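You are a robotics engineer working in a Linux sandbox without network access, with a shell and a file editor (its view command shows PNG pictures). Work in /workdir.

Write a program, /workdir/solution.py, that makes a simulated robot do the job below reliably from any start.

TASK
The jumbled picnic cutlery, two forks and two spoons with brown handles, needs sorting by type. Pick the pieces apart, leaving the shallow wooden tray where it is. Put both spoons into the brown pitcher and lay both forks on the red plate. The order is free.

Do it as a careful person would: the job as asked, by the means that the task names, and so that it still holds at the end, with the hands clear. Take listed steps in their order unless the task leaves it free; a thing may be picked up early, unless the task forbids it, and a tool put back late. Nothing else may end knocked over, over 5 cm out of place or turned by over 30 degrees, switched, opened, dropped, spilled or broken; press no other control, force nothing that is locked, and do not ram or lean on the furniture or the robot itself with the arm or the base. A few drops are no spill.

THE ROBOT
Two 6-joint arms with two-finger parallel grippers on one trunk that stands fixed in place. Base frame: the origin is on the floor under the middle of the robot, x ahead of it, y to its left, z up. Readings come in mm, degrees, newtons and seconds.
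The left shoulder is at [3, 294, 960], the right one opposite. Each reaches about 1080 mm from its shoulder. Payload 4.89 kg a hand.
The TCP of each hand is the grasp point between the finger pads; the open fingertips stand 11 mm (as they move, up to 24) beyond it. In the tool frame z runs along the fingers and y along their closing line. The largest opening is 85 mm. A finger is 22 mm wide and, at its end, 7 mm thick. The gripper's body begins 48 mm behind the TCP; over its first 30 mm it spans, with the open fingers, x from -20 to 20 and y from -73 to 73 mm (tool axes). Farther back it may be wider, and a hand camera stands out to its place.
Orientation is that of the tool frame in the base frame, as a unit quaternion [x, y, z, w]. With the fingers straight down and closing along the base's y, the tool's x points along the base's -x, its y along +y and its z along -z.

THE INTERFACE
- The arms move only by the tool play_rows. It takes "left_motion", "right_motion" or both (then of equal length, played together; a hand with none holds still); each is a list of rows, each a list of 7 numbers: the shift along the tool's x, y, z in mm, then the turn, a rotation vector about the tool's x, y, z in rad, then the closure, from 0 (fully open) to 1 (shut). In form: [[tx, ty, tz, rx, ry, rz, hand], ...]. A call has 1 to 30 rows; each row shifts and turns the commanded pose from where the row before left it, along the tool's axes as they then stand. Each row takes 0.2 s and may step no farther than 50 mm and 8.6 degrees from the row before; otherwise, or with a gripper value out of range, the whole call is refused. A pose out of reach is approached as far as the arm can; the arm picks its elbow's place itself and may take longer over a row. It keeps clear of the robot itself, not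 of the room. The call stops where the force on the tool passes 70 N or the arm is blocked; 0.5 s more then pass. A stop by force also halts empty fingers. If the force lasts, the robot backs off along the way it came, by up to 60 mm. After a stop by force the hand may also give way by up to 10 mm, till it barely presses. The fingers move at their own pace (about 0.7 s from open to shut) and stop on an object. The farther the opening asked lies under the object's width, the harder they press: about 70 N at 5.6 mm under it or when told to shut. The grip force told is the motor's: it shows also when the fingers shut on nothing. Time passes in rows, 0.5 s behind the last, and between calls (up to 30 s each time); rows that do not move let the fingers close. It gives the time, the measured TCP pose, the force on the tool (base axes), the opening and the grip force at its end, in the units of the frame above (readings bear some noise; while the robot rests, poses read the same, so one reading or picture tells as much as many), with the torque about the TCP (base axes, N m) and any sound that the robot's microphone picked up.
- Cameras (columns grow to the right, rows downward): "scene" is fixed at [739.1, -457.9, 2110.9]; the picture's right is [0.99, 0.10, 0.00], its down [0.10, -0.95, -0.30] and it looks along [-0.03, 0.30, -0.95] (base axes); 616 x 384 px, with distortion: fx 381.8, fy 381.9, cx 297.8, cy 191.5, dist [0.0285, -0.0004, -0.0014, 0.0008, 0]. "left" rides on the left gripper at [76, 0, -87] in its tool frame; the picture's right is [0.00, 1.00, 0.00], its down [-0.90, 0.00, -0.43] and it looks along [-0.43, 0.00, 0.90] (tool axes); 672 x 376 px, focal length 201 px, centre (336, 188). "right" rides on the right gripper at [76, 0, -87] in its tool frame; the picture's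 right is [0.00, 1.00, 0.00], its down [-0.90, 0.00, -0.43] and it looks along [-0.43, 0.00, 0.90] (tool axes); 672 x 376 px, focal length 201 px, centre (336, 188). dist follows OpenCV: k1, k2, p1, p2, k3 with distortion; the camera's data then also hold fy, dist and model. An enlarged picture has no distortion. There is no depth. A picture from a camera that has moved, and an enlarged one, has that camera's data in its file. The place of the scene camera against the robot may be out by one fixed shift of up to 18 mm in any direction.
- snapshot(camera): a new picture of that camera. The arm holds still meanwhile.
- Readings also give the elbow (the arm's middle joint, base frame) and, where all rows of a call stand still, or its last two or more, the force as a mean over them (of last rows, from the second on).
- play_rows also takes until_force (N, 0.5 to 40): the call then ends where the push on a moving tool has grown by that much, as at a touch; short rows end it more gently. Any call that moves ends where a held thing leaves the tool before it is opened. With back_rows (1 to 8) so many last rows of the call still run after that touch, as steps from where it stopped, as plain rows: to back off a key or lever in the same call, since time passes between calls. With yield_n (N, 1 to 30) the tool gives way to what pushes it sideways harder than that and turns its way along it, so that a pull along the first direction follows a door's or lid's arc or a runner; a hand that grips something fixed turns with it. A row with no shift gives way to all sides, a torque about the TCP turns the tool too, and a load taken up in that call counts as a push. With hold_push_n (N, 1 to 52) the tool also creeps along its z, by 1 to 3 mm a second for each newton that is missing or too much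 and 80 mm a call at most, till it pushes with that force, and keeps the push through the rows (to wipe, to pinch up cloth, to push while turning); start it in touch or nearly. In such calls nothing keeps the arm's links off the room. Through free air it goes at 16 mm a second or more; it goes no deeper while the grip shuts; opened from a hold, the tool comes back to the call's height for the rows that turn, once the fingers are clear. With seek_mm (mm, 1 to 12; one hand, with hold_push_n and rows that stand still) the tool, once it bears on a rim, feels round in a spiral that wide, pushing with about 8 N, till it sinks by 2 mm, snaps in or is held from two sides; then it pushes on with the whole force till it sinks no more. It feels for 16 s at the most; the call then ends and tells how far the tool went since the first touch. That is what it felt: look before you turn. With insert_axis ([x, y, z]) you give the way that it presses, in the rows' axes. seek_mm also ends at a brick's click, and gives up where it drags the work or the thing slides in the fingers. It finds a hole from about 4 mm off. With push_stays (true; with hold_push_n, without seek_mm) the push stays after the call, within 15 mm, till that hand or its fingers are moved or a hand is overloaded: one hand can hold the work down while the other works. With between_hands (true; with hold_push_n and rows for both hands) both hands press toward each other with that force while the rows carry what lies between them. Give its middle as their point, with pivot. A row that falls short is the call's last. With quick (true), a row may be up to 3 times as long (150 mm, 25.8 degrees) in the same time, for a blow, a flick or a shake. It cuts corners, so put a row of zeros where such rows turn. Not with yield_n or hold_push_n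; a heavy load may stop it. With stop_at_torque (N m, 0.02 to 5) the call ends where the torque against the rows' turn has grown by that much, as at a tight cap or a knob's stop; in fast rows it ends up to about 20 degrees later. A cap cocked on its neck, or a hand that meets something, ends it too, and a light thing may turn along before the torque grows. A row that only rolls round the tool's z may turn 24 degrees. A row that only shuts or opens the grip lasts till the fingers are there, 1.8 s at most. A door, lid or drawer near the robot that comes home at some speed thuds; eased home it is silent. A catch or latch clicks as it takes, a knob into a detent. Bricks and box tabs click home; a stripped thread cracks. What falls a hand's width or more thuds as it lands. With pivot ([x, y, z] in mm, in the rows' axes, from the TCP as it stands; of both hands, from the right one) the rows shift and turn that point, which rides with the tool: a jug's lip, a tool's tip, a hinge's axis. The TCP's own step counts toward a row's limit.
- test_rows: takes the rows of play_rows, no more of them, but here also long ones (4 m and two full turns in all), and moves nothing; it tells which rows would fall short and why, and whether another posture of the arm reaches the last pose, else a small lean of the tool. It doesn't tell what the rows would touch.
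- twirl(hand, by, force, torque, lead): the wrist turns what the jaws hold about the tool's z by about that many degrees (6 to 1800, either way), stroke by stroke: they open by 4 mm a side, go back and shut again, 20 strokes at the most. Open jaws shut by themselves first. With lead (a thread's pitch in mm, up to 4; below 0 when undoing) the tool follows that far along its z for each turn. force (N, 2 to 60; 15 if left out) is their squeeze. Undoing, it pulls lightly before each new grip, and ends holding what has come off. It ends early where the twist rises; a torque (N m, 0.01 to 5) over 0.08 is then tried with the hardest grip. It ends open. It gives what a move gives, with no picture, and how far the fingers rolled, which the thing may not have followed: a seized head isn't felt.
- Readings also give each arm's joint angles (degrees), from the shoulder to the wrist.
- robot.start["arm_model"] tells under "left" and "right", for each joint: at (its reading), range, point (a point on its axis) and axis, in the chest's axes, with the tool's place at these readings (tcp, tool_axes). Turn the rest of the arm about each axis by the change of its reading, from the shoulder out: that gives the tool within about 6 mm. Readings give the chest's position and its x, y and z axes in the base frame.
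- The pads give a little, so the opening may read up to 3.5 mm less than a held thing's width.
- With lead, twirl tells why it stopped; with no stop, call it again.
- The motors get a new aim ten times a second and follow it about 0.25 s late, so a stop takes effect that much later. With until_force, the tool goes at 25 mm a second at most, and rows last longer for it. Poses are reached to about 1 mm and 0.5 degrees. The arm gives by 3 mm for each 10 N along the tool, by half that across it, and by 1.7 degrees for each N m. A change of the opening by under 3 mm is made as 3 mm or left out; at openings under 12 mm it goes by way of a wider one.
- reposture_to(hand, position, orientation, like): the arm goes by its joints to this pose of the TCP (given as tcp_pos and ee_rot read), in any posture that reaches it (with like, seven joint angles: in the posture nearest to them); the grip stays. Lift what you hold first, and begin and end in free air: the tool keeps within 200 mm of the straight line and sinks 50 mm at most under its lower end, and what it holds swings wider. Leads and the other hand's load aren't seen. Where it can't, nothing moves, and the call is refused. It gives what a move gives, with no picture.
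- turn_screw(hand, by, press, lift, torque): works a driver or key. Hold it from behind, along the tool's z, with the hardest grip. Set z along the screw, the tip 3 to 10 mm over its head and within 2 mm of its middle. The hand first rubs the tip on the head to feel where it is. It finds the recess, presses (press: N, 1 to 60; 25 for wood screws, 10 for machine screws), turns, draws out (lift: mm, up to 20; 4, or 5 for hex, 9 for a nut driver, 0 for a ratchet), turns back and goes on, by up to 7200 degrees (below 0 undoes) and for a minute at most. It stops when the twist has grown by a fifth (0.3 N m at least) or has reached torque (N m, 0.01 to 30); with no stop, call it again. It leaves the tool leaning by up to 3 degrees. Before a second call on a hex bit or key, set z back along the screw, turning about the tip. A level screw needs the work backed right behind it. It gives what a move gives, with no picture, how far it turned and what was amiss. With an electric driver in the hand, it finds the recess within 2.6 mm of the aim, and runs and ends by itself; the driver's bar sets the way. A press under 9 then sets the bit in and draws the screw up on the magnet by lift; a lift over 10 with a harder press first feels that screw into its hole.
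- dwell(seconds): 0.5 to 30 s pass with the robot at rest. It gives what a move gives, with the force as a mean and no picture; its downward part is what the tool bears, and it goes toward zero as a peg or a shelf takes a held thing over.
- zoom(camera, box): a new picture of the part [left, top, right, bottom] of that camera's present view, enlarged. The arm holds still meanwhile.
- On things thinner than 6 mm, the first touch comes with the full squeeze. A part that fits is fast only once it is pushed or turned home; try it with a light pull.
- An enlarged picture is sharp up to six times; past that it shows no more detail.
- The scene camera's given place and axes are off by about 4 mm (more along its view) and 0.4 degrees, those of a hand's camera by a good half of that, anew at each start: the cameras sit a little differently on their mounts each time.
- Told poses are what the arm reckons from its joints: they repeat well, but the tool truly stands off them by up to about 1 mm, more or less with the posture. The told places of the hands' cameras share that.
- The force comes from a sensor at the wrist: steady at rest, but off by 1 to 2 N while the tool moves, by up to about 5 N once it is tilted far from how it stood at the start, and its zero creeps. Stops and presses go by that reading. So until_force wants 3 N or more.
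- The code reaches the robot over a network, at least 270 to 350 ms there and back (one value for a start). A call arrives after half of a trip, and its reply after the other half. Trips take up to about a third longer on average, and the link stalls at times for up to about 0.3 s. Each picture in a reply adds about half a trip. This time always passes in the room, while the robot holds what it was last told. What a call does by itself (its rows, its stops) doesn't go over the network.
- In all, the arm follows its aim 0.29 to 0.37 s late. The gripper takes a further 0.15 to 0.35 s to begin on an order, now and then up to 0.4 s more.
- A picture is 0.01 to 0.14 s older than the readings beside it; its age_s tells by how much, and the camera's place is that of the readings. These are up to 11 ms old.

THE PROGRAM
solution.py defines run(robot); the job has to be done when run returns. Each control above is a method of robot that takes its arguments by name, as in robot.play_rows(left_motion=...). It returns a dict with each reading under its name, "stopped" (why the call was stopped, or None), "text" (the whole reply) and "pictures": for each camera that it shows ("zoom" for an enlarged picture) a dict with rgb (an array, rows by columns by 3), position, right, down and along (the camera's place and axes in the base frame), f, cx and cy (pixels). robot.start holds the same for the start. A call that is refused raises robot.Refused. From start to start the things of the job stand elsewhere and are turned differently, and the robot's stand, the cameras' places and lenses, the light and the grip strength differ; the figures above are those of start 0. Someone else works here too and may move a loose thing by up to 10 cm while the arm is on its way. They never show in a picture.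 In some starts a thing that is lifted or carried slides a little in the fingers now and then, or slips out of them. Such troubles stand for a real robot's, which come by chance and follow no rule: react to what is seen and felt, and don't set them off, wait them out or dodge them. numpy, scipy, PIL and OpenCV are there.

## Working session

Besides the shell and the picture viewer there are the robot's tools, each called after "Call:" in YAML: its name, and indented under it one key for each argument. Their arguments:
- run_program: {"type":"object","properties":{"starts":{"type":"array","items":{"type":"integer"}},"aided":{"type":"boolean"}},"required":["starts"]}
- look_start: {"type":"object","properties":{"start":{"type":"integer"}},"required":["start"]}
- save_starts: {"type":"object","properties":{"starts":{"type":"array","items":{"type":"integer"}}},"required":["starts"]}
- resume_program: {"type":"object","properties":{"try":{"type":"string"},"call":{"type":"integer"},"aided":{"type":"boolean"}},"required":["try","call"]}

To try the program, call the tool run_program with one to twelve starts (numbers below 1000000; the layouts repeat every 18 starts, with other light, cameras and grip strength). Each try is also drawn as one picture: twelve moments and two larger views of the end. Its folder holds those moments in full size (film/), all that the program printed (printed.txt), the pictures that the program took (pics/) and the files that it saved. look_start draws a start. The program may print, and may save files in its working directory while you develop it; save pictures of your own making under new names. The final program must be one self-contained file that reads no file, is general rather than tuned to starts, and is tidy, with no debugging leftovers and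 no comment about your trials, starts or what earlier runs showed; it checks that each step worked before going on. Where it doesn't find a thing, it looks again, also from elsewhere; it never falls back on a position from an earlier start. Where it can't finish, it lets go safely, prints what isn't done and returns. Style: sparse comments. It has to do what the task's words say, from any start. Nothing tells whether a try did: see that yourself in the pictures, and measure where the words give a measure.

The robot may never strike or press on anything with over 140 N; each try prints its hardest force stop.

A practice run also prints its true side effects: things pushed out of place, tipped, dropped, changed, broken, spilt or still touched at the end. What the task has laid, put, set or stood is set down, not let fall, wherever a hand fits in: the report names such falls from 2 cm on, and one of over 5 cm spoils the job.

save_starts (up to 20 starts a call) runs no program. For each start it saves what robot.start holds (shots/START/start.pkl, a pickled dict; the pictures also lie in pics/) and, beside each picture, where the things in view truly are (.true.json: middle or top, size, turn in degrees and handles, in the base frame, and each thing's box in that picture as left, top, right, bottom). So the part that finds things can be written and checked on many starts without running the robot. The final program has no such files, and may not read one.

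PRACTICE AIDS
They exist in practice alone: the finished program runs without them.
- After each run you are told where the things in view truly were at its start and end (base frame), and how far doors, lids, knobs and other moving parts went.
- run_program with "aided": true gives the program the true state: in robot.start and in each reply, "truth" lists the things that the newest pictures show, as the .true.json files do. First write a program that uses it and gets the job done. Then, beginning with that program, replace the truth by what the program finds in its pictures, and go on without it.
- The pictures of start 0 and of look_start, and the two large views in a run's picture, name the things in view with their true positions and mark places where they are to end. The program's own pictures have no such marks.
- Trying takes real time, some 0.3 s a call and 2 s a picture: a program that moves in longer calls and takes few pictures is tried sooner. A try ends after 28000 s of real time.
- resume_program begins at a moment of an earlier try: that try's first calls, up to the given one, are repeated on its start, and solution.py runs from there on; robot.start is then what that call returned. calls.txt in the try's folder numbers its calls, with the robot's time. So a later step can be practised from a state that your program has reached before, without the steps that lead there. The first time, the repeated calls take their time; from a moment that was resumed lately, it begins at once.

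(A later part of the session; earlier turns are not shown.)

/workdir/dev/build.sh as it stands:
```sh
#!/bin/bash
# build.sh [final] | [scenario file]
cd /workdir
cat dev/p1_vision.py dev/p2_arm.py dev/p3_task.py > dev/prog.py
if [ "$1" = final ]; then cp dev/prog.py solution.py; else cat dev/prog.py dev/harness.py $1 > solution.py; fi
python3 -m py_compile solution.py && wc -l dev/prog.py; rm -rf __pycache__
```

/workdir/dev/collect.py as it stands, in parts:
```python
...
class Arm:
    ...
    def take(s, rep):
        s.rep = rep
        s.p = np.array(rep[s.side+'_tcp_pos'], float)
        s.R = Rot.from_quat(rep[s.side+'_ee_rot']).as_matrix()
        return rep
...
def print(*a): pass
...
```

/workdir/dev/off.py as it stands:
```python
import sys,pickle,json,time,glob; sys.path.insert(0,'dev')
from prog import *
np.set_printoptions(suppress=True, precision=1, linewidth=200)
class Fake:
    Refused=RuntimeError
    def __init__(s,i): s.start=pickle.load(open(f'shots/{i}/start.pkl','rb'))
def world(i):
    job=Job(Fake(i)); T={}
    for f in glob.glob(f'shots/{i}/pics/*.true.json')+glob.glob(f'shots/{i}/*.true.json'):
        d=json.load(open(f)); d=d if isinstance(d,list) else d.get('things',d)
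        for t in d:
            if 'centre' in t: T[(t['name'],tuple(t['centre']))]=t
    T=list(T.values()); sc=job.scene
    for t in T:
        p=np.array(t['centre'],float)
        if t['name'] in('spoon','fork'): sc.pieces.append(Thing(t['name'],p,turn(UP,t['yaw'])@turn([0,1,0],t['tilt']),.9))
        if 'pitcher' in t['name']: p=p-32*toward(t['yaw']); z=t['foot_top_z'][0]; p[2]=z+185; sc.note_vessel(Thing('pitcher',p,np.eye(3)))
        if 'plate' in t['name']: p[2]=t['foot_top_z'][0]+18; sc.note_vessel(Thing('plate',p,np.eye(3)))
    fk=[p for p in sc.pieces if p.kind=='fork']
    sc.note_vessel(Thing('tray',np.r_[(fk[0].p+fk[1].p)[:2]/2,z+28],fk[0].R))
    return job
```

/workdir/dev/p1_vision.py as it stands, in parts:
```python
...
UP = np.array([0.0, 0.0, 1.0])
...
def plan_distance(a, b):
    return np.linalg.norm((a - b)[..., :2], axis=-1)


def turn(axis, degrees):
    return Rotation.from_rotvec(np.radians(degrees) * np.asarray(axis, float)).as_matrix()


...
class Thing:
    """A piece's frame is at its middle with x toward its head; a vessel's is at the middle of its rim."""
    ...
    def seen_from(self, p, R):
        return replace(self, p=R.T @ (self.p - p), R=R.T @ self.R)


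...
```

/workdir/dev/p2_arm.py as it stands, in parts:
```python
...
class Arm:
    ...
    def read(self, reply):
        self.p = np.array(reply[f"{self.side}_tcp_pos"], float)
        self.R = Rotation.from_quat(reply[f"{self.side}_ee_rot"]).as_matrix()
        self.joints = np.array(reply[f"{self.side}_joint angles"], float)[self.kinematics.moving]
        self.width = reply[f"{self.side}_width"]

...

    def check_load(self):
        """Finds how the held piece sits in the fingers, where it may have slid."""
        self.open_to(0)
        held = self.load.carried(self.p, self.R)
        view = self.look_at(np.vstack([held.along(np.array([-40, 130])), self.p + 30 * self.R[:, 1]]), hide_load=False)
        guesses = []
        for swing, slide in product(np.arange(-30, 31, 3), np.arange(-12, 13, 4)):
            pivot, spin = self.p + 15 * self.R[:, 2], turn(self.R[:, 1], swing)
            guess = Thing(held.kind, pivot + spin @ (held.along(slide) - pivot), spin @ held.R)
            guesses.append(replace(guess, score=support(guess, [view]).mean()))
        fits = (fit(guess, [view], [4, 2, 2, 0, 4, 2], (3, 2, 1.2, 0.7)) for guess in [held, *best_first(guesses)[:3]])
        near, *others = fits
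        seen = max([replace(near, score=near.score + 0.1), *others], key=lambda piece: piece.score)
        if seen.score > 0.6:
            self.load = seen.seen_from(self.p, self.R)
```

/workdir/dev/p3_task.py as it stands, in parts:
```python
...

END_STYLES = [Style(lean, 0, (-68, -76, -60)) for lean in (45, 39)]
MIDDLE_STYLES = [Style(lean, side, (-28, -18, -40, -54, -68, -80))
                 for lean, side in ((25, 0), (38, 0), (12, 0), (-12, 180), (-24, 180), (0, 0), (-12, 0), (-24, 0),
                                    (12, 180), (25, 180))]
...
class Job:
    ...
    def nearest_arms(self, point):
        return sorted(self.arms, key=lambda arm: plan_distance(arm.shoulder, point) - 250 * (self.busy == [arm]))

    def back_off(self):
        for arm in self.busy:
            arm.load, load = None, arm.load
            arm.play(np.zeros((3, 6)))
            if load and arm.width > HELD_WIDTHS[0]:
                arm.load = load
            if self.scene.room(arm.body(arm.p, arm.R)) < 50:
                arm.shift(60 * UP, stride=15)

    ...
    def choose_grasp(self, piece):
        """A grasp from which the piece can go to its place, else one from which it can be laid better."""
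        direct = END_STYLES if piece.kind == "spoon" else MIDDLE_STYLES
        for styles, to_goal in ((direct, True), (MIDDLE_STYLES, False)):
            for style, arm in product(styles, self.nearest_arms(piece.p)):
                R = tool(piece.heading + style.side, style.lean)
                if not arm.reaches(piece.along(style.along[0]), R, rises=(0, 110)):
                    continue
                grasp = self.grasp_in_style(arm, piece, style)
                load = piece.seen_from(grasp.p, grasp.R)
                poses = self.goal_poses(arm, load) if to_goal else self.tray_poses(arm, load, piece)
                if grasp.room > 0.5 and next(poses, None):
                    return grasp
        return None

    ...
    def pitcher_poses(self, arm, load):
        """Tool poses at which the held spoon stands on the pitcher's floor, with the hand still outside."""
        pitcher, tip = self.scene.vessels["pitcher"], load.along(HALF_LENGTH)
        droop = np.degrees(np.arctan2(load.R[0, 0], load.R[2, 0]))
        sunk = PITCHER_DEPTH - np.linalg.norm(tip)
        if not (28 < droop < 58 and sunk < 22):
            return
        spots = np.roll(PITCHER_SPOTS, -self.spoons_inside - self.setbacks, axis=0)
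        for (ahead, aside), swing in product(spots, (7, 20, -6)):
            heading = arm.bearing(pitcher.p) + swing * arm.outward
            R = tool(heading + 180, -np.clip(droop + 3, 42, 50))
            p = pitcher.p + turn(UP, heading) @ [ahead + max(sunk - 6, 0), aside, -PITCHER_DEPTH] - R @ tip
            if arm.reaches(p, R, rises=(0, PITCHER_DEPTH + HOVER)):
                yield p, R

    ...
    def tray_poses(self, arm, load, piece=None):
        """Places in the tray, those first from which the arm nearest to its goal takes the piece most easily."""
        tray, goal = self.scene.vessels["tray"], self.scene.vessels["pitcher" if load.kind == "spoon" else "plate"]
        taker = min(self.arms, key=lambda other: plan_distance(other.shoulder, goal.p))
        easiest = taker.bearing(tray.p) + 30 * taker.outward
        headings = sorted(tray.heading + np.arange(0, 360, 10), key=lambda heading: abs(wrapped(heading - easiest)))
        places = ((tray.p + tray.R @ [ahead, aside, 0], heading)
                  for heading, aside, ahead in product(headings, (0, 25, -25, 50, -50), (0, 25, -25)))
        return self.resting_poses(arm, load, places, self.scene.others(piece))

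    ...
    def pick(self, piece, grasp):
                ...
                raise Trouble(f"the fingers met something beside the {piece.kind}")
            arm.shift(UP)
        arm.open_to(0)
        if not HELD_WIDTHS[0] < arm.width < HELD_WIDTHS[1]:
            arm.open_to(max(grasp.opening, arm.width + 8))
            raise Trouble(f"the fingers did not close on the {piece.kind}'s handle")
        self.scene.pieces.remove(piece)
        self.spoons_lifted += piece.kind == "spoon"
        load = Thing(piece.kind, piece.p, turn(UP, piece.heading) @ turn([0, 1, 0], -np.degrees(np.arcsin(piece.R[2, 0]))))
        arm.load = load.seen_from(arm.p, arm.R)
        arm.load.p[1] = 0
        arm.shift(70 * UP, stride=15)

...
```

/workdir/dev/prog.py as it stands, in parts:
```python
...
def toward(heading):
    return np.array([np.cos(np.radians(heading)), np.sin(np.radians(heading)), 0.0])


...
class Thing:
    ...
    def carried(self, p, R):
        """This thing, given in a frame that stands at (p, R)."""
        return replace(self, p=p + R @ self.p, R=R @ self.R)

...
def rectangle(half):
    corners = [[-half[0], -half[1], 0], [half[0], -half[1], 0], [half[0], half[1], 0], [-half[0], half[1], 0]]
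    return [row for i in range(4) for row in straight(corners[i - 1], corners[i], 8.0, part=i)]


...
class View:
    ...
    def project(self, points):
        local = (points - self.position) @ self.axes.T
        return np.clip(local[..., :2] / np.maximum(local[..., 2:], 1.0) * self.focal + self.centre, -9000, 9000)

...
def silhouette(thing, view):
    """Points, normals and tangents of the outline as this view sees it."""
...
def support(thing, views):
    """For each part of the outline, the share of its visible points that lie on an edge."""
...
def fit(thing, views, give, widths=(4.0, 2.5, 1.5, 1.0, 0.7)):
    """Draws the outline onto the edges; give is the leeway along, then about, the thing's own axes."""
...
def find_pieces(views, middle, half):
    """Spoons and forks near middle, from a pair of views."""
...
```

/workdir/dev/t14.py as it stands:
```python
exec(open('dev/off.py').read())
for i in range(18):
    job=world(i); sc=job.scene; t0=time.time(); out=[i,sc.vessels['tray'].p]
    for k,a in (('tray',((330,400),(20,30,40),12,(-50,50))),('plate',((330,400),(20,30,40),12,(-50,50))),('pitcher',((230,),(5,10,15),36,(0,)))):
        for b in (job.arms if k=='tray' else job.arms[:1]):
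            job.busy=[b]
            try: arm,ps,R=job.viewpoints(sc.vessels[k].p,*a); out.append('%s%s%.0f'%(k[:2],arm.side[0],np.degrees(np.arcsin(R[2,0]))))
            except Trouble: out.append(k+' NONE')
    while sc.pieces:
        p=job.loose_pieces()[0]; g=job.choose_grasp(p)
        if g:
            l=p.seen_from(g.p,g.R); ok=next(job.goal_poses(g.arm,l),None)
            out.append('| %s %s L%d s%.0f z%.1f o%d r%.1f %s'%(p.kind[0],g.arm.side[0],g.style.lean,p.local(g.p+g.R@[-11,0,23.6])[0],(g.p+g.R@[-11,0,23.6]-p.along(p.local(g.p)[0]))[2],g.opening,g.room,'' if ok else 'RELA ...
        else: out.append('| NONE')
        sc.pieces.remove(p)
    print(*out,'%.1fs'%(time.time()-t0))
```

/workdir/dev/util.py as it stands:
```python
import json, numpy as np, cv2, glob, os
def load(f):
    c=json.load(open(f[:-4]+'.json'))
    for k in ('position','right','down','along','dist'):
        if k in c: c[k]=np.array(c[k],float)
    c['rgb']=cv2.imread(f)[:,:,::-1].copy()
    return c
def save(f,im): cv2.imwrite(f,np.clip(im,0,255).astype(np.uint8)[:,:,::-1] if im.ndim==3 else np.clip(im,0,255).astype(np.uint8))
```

```bash
cd /workdir && python3 - <<'EOF'
s=open('dev/p3_task.py').read()
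s=s.replace('''        direct = END_STYLES if piece.kind == "spoon" else MIDDLE_STYLES
        for styles, to_goal in ((direct, True), (MIDDLE_STYLES, False)):
            for style, arm in product(styles, self.nearest_arms(piece.p)):
''','''        direct = END_STYLES if piece.kind == "spoon" else MIDDLE_STYLES
        for styles, to_goal in ((direct, True), (MIDDLE_STYLES, False)):
            for arm, style in product(self.arms_for(piece.kind), styles):
''')
s=s.replace('''    def back_off(self):''','''    def arms_for(self, kind):
        goal = self.scene.vessels[GOALS[kind]]
        return sorted(self.arms, key=lambda arm: plan_distance(arm.shoulder, goal.p))

    def back_off(self):''')
s=s.replace('''        tray, goal = self.scene.vessels["tray"], self.scene.vessels["pitcher" if load.kind == "spoon" else "plate"]
        taker = min(self.arms, key=lambda other: plan_distance(other.shoulder, goal.p))
''','''        tray, taker = self.scene.vessels["tray"], self.arms_for(load.kind)[0]
''')
s=s.replace('END_STYLES = [','GOALS = {"spoon": "pitcher", "fork": "plate"}\nEND_STYLES = [',1)
s=s.replace('''        for (ahead, aside), swing in product(spots, (7, 20, -6)):
''','''        for (ahead, aside), lean, swing in product(spots, (droop + 3, droop + 9), (7, 20, -6)):
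''').replace('-np.clip(droop + 3, 42, 50))','-np.clip(lean, 42, 51))')
s=s.replace('''        load = Thing(piece.kind, piece.p, turn(UP, piece.heading) @ turn([0, 1, 0], -np.degrees(np.arcsin(piece.R[2, 0]))))
        arm.load = load.seen_from(arm.p, arm.R)
        arm.load.p[1] = 0
''','''        arm.take(piece)
''')
open('dev/p3_task.py','w').write(s)
s=open('dev/p2_arm.py').read()
s=s.replace('''    def check_load(self):''','''    def take(self, piece):
        """Notes the piece as held, squared up between the pads."""
        load = piece.seen_from(self.p, self.R)
        pitch = np.degrees(np.arctan2(-load.R[2, 0], load.R[0, 0]))
        R = turn([0, 1, 0], pitch) @ turn([1, 0, 0], 180 if load.R[1, 1] < 0 else 0)
        self.load = Thing(piece.kind, load.p * [1, 0, 1], R)

    def check_load(self):''')
open('dev/p2_arm.py','w').write(s)
EOF
dev/build.sh; python3 dev/t14.py | cut -c1-170 | awk 'NR==1||NR==5||NR==12||NR==18'
```

```text
1119 dev/prog.py
0 [ 822. -101.  920.] trl32 trr32 plr32 pil46 | s l L45 s-75 z-9.7 o30 r3.5  | s l L45 s-68 z-7.2 o26 r3.5  | f r L25 s-28 z-4.5 o30 r28.5  | f r L25 s-28 z-4.5 o30 r28.5
4 [763.   2. 912.] trl32 trr32 plr32 pil41 | s l L45 s-68 z-7.2 o30 r4.1  | s l L45 s-67 z-9.7 o23 r3.8  | f r L25 s-28 z-4.5 o30 r28.4  | f r L25 s-28 z-4.5 o30 r28.4  0
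11 [751.5  94.5 919. ] trl32 trr32 pll32 pil41 | s l L45 s-75 z-9.7 o30 r4.8  | s l L45 s-68 z-7.2 o26 r3.5  | f r L25 s-28 z-4.5 o30 r28.9  | f r L25 s-28 z-4.5 o30 r28.
17 [904.   20.5 917. ] trl32 trr32 plr32 pil46 | s l L45 s-68 z-7.2 o30 r4.0  | s l L45 s-68 z-7.2 o26 r4.3  | f r L25 s-28 z-4.5 o30 r28.7  | f r L25 s-28 z-4.5 o30 r28.
```

Call:
run_program:
  starts: [2]
  aided: true

```text
start 2: the program ran to its end; ended at 305 s after 136 calls; force stops 0; side effects: none; picture: runs/008_start2/film.png
truly, at the start (base frame, mm): spoon middle [746.0, 14.0, 915.0], turned 27.0 degrees; brown pitcher middle [922.0, 188.0, 982.0], turned -38.0 degrees; spoon middle [749.0, -55.0, 915.0], turned 27.0 degrees; fork middle [746.0, 15.0, 904.0], turned 2.0 degrees; enamel plate middle [894.0, -268.0, 900.0], turned -176.0 degrees; fork middle [748.0, -55.0, 904.0], turned 2.0 degrees
truly, at the end (base frame, mm): spoon middle [883.0, 186.0, 975.0], turned -19.0 degrees; brown pitcher middle [921.0, 189.0, 982.0], turned -38.0 degrees; spoon middle [894.0, 212.0, 966.0], turned -6.0 degrees; fork middle [900.0, -245.0, 911.0], turned -15.0 degrees; enamel plate middle [894.0, -269.0, 900.0], turned -176.0 degrees; fork middle [890.0, -289.0, 910.0], turned -15.0 degrees; front left burner knob middle [599.0, -494.0, 902.0], turned to 0.0 degrees (shut 0.0, open 160.0); back left burner knob middle [602.0, -574.0, 902.0], turned to 0.0 degrees (shut 0.0, open 160.0)
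truly, parts that move: pan cabinet drawer slides from 0 (shut) to 395 (open) mm: 0 at the start, 0 to 0 on the way, 0 at the end; front left burner knob turns from 0 (shut) to 160 (open) degrees: 0 at the start, 0 to 0 on the way, 0 at the end; back left burner knob turns from 0 (shut) to 160 (open) degrees: 0 at the start, 0 to 0 on the way, 0 at the end; linen cabinet top drawer slides from 0 (shut) to 395 (open) mm: 0 at the start, 0 to 0 on the way, 0 at the end
Both spoons are in the pitcher and both forks lie on the plate.
```

```bash
cd /workdir; grep -v '# pic' runs/008_start2/out.txt | cut -c1-330
```

```text
> survey t=0
  = find_vessel tray tray[750.3 -19.5 909.9] h0.6 p-0.0 r0 s0.78
  = find_vessel plate plate[ 897.4 -268.8  904.3] h0.0 p-0.0 r0 s0.96 err[ 3. -1.  4.]
  = find_vessel pitcher pitcher[ 903.2  208.  1073.6] h-0.0 p0.0 r-0 s0.96
> inspect tray t=6
  > park left t=6
  = find_vessel tray tray[753.8 -18.8 906.2] h1.9 p-0.0 r0 s0.85
  = find_pieces [spoon[747.4 -53.7 913.6] h27.6 p3.3 r4 s0.92 err[-2.  1. -1.]; spoon[744.5  16.1 913.2] h26.7 p3.2 r3 s0.76 err[-1.  2. -2.]; fork[744.2  16.1 904.3] h2.4 p1.1 r1 s0.76 err[-2.  1.  0.]; fork[747.3 -54.  901.9] h2.7 p0.1 r1 s0.67 err[-1.  1. -2.]]
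= choose_grasp Grasp(left lean45 side0 p[679. -89. 936.] open30 room3.9)
> pick spoon[747.4 -53.7 913.6] h27.6 p3.3 r4 s0.92 err[-2.  1. -1.] Grasp(left lean45 side0 p[679. -89. 936.] open30 room3.9) t=22
  > park right t=22
  = measure spoon[750.  -55.4 915. ] h27.4 p4.2 r1 s0.81 err[ 1. -0. -0.] last [96. 98. 97. 64.] counter 876.4
  ~ follow {'until_force': 4} False off [-0.2  0.1  0.4] F [0.0, 1.7, 1.4]
= check_load left [38.   0.  68.4] droop 40.2 s0.89 w17.9
> put_in_pitcher left t=58
  = check_load left [25.9  0.4 80.2] droop 28.8 s0.98 w17.9
  = find_vessel pitcher pitcher[ 913.6  200.  1061.4] h0.0 p-0.0 r-0 s0.93
  = find_vessel pitcher pitcher[ 909.3  203.8 1061.4] h0.0 p0.0 r0 s0.68
  ~ follow {'until_force': 3} True off [ 0.6 -0.5 28.2] F [1.2, 1.7, 1.0]
  = let_go 
> count_spoons t=94
  = find_vessel pitcher pitcher[ 905.5  207.9 1061.4] h0.0 p-0.0 r0 s0.88
  = count_handles 1
> inspect tray t=102
  = find_vessel tray tray[755.  -20.3 908.9] h2.2 p0.0 r0 s0.83
  = find_pieces [fork[749.6 -56.6 900. ] h2.9 p-2.3 r2 s0.83 err[ 2. -2. -4.]; spoon[746.7  13.9 912.8] h26.6 p2.8 r2 s0.82 err[ 1. -0. -2.]; fork[746.7  13.9 902.9] h2.4 p0.2 r0 s0.76 err[ 1. -1. -1.]]
= choose_grasp Grasp(left lean45 side0 p[671. -24. 932.] open26 room3.9)
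> pick spoon[746.7  13.9 912.8] h26.6 p2.8 r2 s0.82 err[ 1. -0. -2.] Grasp(left lean45 side0 p[671. -24. 932.] open26 room3.9) t=108
  = measure spoon[746.6  14.  914.6] h26.8 p4.0 r2 s0.88 err[ 1. -0. -0.] last [96. 99. 96. 86.] counter 887.7
  ~ follow {'until_force': 4} False off [ 0.3 -0.2  0.1] F [-0.4, 1.6, 1.0]
= check_load left [37.8 -0.1 71.4] droop 41.0 s0.94 w17.9
> put_in_pitcher left t=127
  = check_load left [38.2 -0.2 70.7] droop 40.5 s0.85 w17.9
  = find_vessel pitcher pitcher[ 898.4  208.3 1072.7] h-0.0 p0.0 r-0 s0.96
  = find_vessel pitcher pitcher[ 899.2  208.2 1072.7] h0.0 p-0.0 r-0 s0.97
  ~ follow {'until_force': 3} True off [-0.3  0.4 15.2] F [0.8, 2.1, 1.4]
  = let_go 
> count_spoons t=162
  = find_vessel pitcher pitcher[ 900.1  207.6 1072.7] h0.0 p-0.0 r0 s0.98
  = count_handles 2
> inspect tray t=169
  = find_vessel tray tray[747.6 -21.4 916.9] h2.2 p-0.0 r0 s0.87
  = find_pieces [fork[749.1 -56.5 901.3] h3.0 p-2.0 r-0 s0.83 err[ 1. -2. -3.]; fork[746.3  14.7 900.8] h1.6 p-2.1 r-0 s0.81 err[ 0. -0. -3.]]
= choose_grasp Grasp(right lean25 side0 p[721. -58. 922.] open30 room27.5)
> pick fork[749.1 -56.5 901.3] h3.0 p-2.0 r-0 s0.83 err[ 1. -2. -3.] Grasp(right lean25 side0 p[721. -58. 922.] open30 room27.5) t=175
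  > park left t=175
  = measure fork[747.2 -53.9 903.3] h1.6 p-0.5 r0 s0.92 err[-1.  1. -1.] last [95. 99. 97. 96.] counter 888.8
  ~ follow {'until_force': 4} False off [-0.4  0.8  0.7] F [0.5, -0.2, -0.4]
= check_load right [16.1  0.  32.6] droop 65.5 s0.00 w17.9
> lay_on_plate right t=213
  = check_load right [16.1  0.  32.6] droop 65.5 s0.00 w17.9
  = find_vessel plate plate[ 893.4 -265.9  906.8] h-0.0 p-0.0 r-0 s0.99 err[-1.  2.  7.]
  ~ follow {'until_force': 3} True off [ 0.4 -0.4 12.1] F [0.2, -0.5, -0.8]
  = find_vessel plate plate[ 893.5 -266.7  906.8] h-0.0 p0.0 r0 s0.99 err[-0.  2.  7.]
  = let_go 
> inspect plate t=230
  = find_vessel plate plate[ 892.4 -265.2  905.9] h-0.0 p-0.0 r0 s0.99 err[-2.  4.  6.]
  = find_pieces [fork[ 888.6 -286.6  908.5] h-14.9 p0.5 r-3 s0.89 err[-1.  2. -2.]]
> inspect tray t=236
  = find_vessel tray tray[745.4 -18.9 915.8] h2.1 p-0.0 r0 s0.90
  = find_pieces [fork[743.4  17.3 906. ] h0.4 p2.3 r-3 s0.82 err[-3.  2.  2.]]
= choose_grasp Grasp(right lean25 side0 p[715.  17. 927.] open30 room26.5)
> pick fork[743.4  17.3 906. ] h0.4 p2.3 r-3 s0.82 err[-3.  2.  2.] Grasp(right lean25 side0 p[715.  17. 927.] open30 room26.5) t=243
  = measure fork[744.5  16.1 902.6] h1.8 p-0.7 r-1 s0.91 err[-1.  1. -1.] last [94. 99. 98. 96.] counter 887.7
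  ~ follow {'until_force': 4} True off [0.2 0.5 1.3] F [0.5, -0.6, -0.5]
= check_load right [15.   0.  33.5] droop 65.4 s0.00 w17.9
> lay_on_plate right t=262
  = check_load right [15.   0.  33.5] droop 65.4 s0.00 w17.9
  = find_vessel plate plate[ 893.5 -266.   905.7] h-0.0 p-0.0 r-0 s0.99 err[-1.  3.  6.]
  ~ follow {'until_force': 3} True off [ 0.1  0.2 17.3] F [0.0, -0.4, 0.5]
  = find_vessel plate plate[ 893.7 -266.6  905.7] h0.0 p0.0 r-0 s0.99 err[-0.  2.  6.]
  = let_go 
> inspect plate t=280
  = find_vessel plate plate[ 892.3 -265.   906.1] h-0.0 p-0.0 r0 s0.99 err[-2.  4.  6.]
  = find_pieces [fork[ 898.9 -242.9  910.4] h-14.8 p0.8 r3 s0.91 err[-1.  2. -1.]; fork[ 888.4 -286.3  909.2] h-14.9 p0.6 r-3 s0.90 err[-2.  3. -1.]; fork[ 890.4 -277.4  913.6] h-23.6 p1.9 r-9 s0.58 err[ 0. 12.  4.]]
> inspect tray t=285
  = find_vessel tray tray[745.6 -19.  915.5] h2.1 p-0.0 r0 s0.88
  = find_pieces []
> park right t=292
END t=305 cpu=14
```

View /workdir/runs/008_start2/film.png

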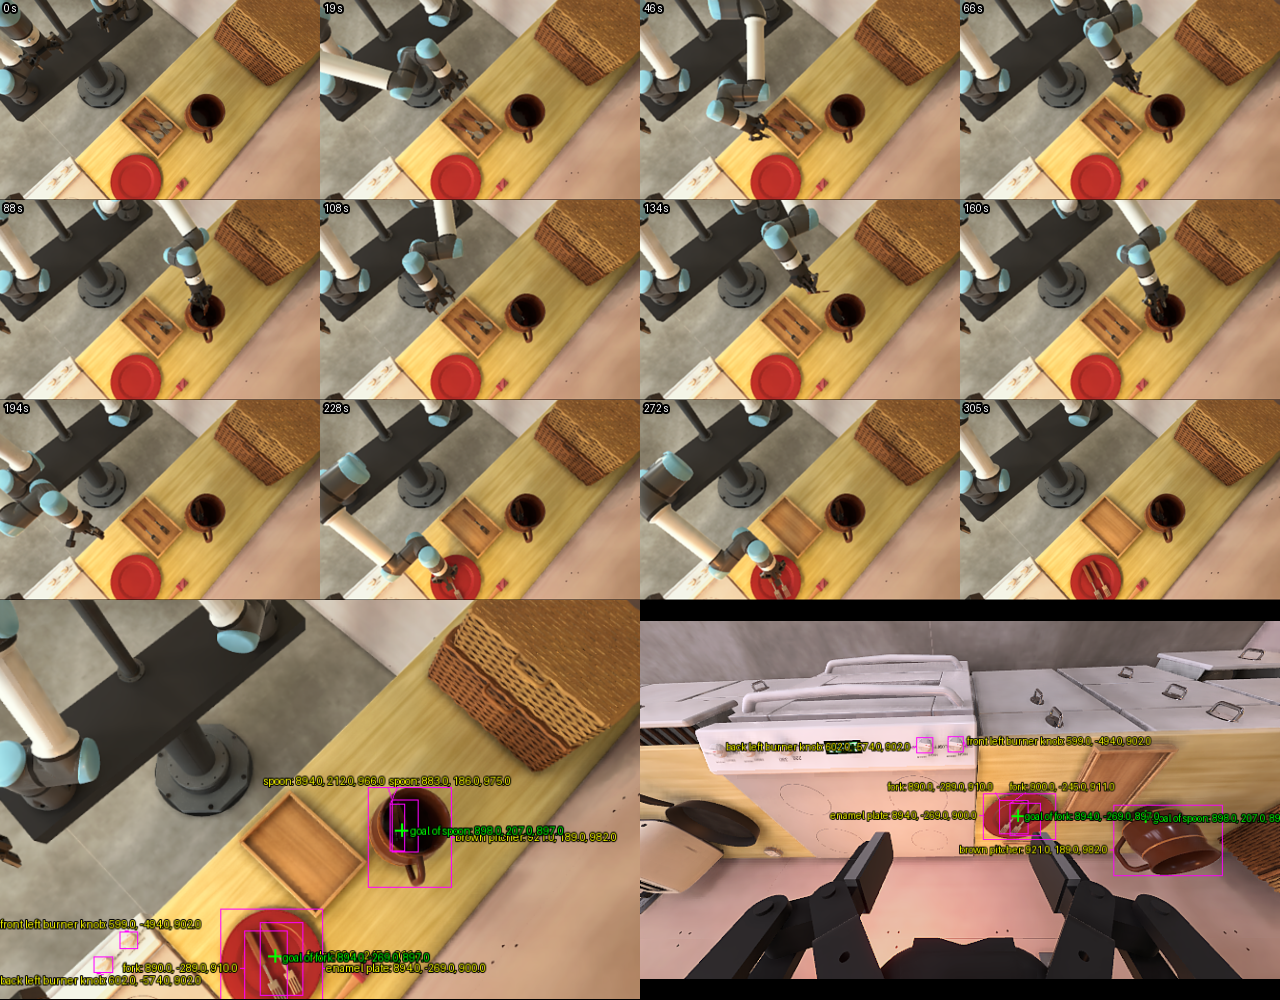

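```bash
cd /workdir && cat > dev/vl.py <<'EOF'
import sys, pickle, glob, time, re; sys.path.insert(0,'dev')
from prog import *
import prog
from util import save
np.set_printoptions(suppress=True, precision=2, linewidth=200)
def load(d): return pickle.load(open(glob.glob('runs/'+d)[0]+'/log.pkl','rb'))
def view(e):
    v=View(e['cam']); v.position=e['fixed']; v.clear=np.unpackbits(e['clear']).reshape(v.clear.shape).astype(np.float32); return v
def true(e, kind):
    out=[]
    for t in e['truth'] or []:
        if kind not in t['name']: continue
        p=np.array(t['centre']); R=turn(UP,t['yaw'])
        if kind in('spoon','fork'): R=R@turn([0,1,0],t['tilt'])
        if kind=='pitcher': p=p-32*toward(t['yaw']); p[2]=t['foot_top_z'][0]+185
        if kind=='plate': p[2]=t['foot_top_z'][0]+18
        out.append(Thing(kind,p,R))
    return out
def draw(v, things=(), sc=1.0, mask=True):
    im=v.rgb.copy()
    if mask: im[...,2]+=70*(1-v.clear)
    im=cv2.resize(np.clip(im,0,255),None,fx=sc,fy=sc,interpolation=cv2.INTER_AREA if sc<1 else cv2.INTER_CUBIC)
    for t in things:
        for u in v.project(silhouette(t,v)[0])*sc: cv2.rectangle(im,tuple(u.astype(int)),tuple(u.astype(int)+(sc>1)),(0,255,0) if t.kind!='fork' else (0,255,255),-1)
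    return im
def mont(f, ims, cols):
    h=max(i.shape[0] for i in ims); w=max(i.shape[1] for i in ims)
    W=np.zeros((h*((len(ims)+cols-1)//cols),w*cols,3))
    for k,i in enumerate(ims): W[k//cols*h:k//cols*h+i.shape[0],k%cols*w:k%cols*w+i.shape[1]]=i
    save(f,W)
def pitch(t): return -np.degrees(np.arcsin(t.R[2,0]))
EOF
cat > dev/t15.py <<'EOF'
exec(open('dev/vl.py').read())
L=load('008_start2'); ims=[]
for i,e in enumerate(L):
    if e['load'] and e['cam']['f']>210:
        t=min(true(e,e['load'][0]),key=lambda t:np.linalg.norm(t.p-e['p'])); h=Thing(*e['load']).carried(e['p'],e['R'])
        print(i,e['tag'],(t.p-e['p'])@e['R'],[x['tilt'] for x in e['truth'] if x['name']==t.kind],support(fit(h,[view(e)],[4,2,2,0,4,2]),[view(e)]))
print([(i,e['tag']) for i,e in enumerate(L)][:14], L[-1]['errors'])
vs=[view(L[2]),view(L[3])]; P=find_pieces(vs,np.array([750,-20,909.]),(150,150))
for p in P: print(p.kind,support(p,vs))
k=[i for i,e in enumerate(L) if e['load'] and e['load'][0]=='fork'][0]
mont('pics/a.png',[draw(vs[0],P),draw(vs[1],P),draw(view(L[7]),[Thing(*L[7]['load']).carried(L[7]['p'],L[7]['R'])]),draw(view(L[k]),[Thing(*L[k]['load']).carried(L[k]['p'],L[k]['R'])])],2)
EOF
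python3 dev/t15.py
```

```text
6  [37.15 -0.91 70.49] [4, 4] [0.98 0.97 0.86 0.04]
7 put_in_pitcher [25.45 -0.21 79.99] [4, 104] [0.99 0.72 0.4  0.98]
15  [37.93  0.01 69.66] [4, 132] [0.98 0.98 0.79 0.82]
16 put_in_pitcher [37.22 -0.18 69.26] [92, 132] [0.99 1.   0.95 0.61]
24  [17.89  1.22 32.14] [0, 0] [0.   0.98 0.87 0.96]
25 lay_on_plate [17.37  0.65 32.38] [0, 0] [0.   0.99 0.87 0.98]
34  [14.51 -0.05 37.1 ] [1, 3] [0.   0.98 0.91 0.95]
35 lay_on_plate [14.53  0.43 36.85] [2, 3] [0.   0.99 0.92 0.98]
[(0, 'survey'), (1, 'survey'), (2, 'inspect'), (3, 'inspect'), (4, 'pick'), (5, 'pick'), (6, ''), (7, 'put_in_pitcher'), (8, 'put_in_pitcher'), (9, 'put_in_pitcher'), (10, 'count_spoons'), (11, 'inspect'), (12, 'inspect'), (13, 'pick')] [array([ 1.95,  1.16, -3.86])]
spoon [0.93 0.95 0.97 0.9 ]
fork [0.81 0.76 0.91 0.72]
spoon [0.87 0.97 0.94 0.65]
```

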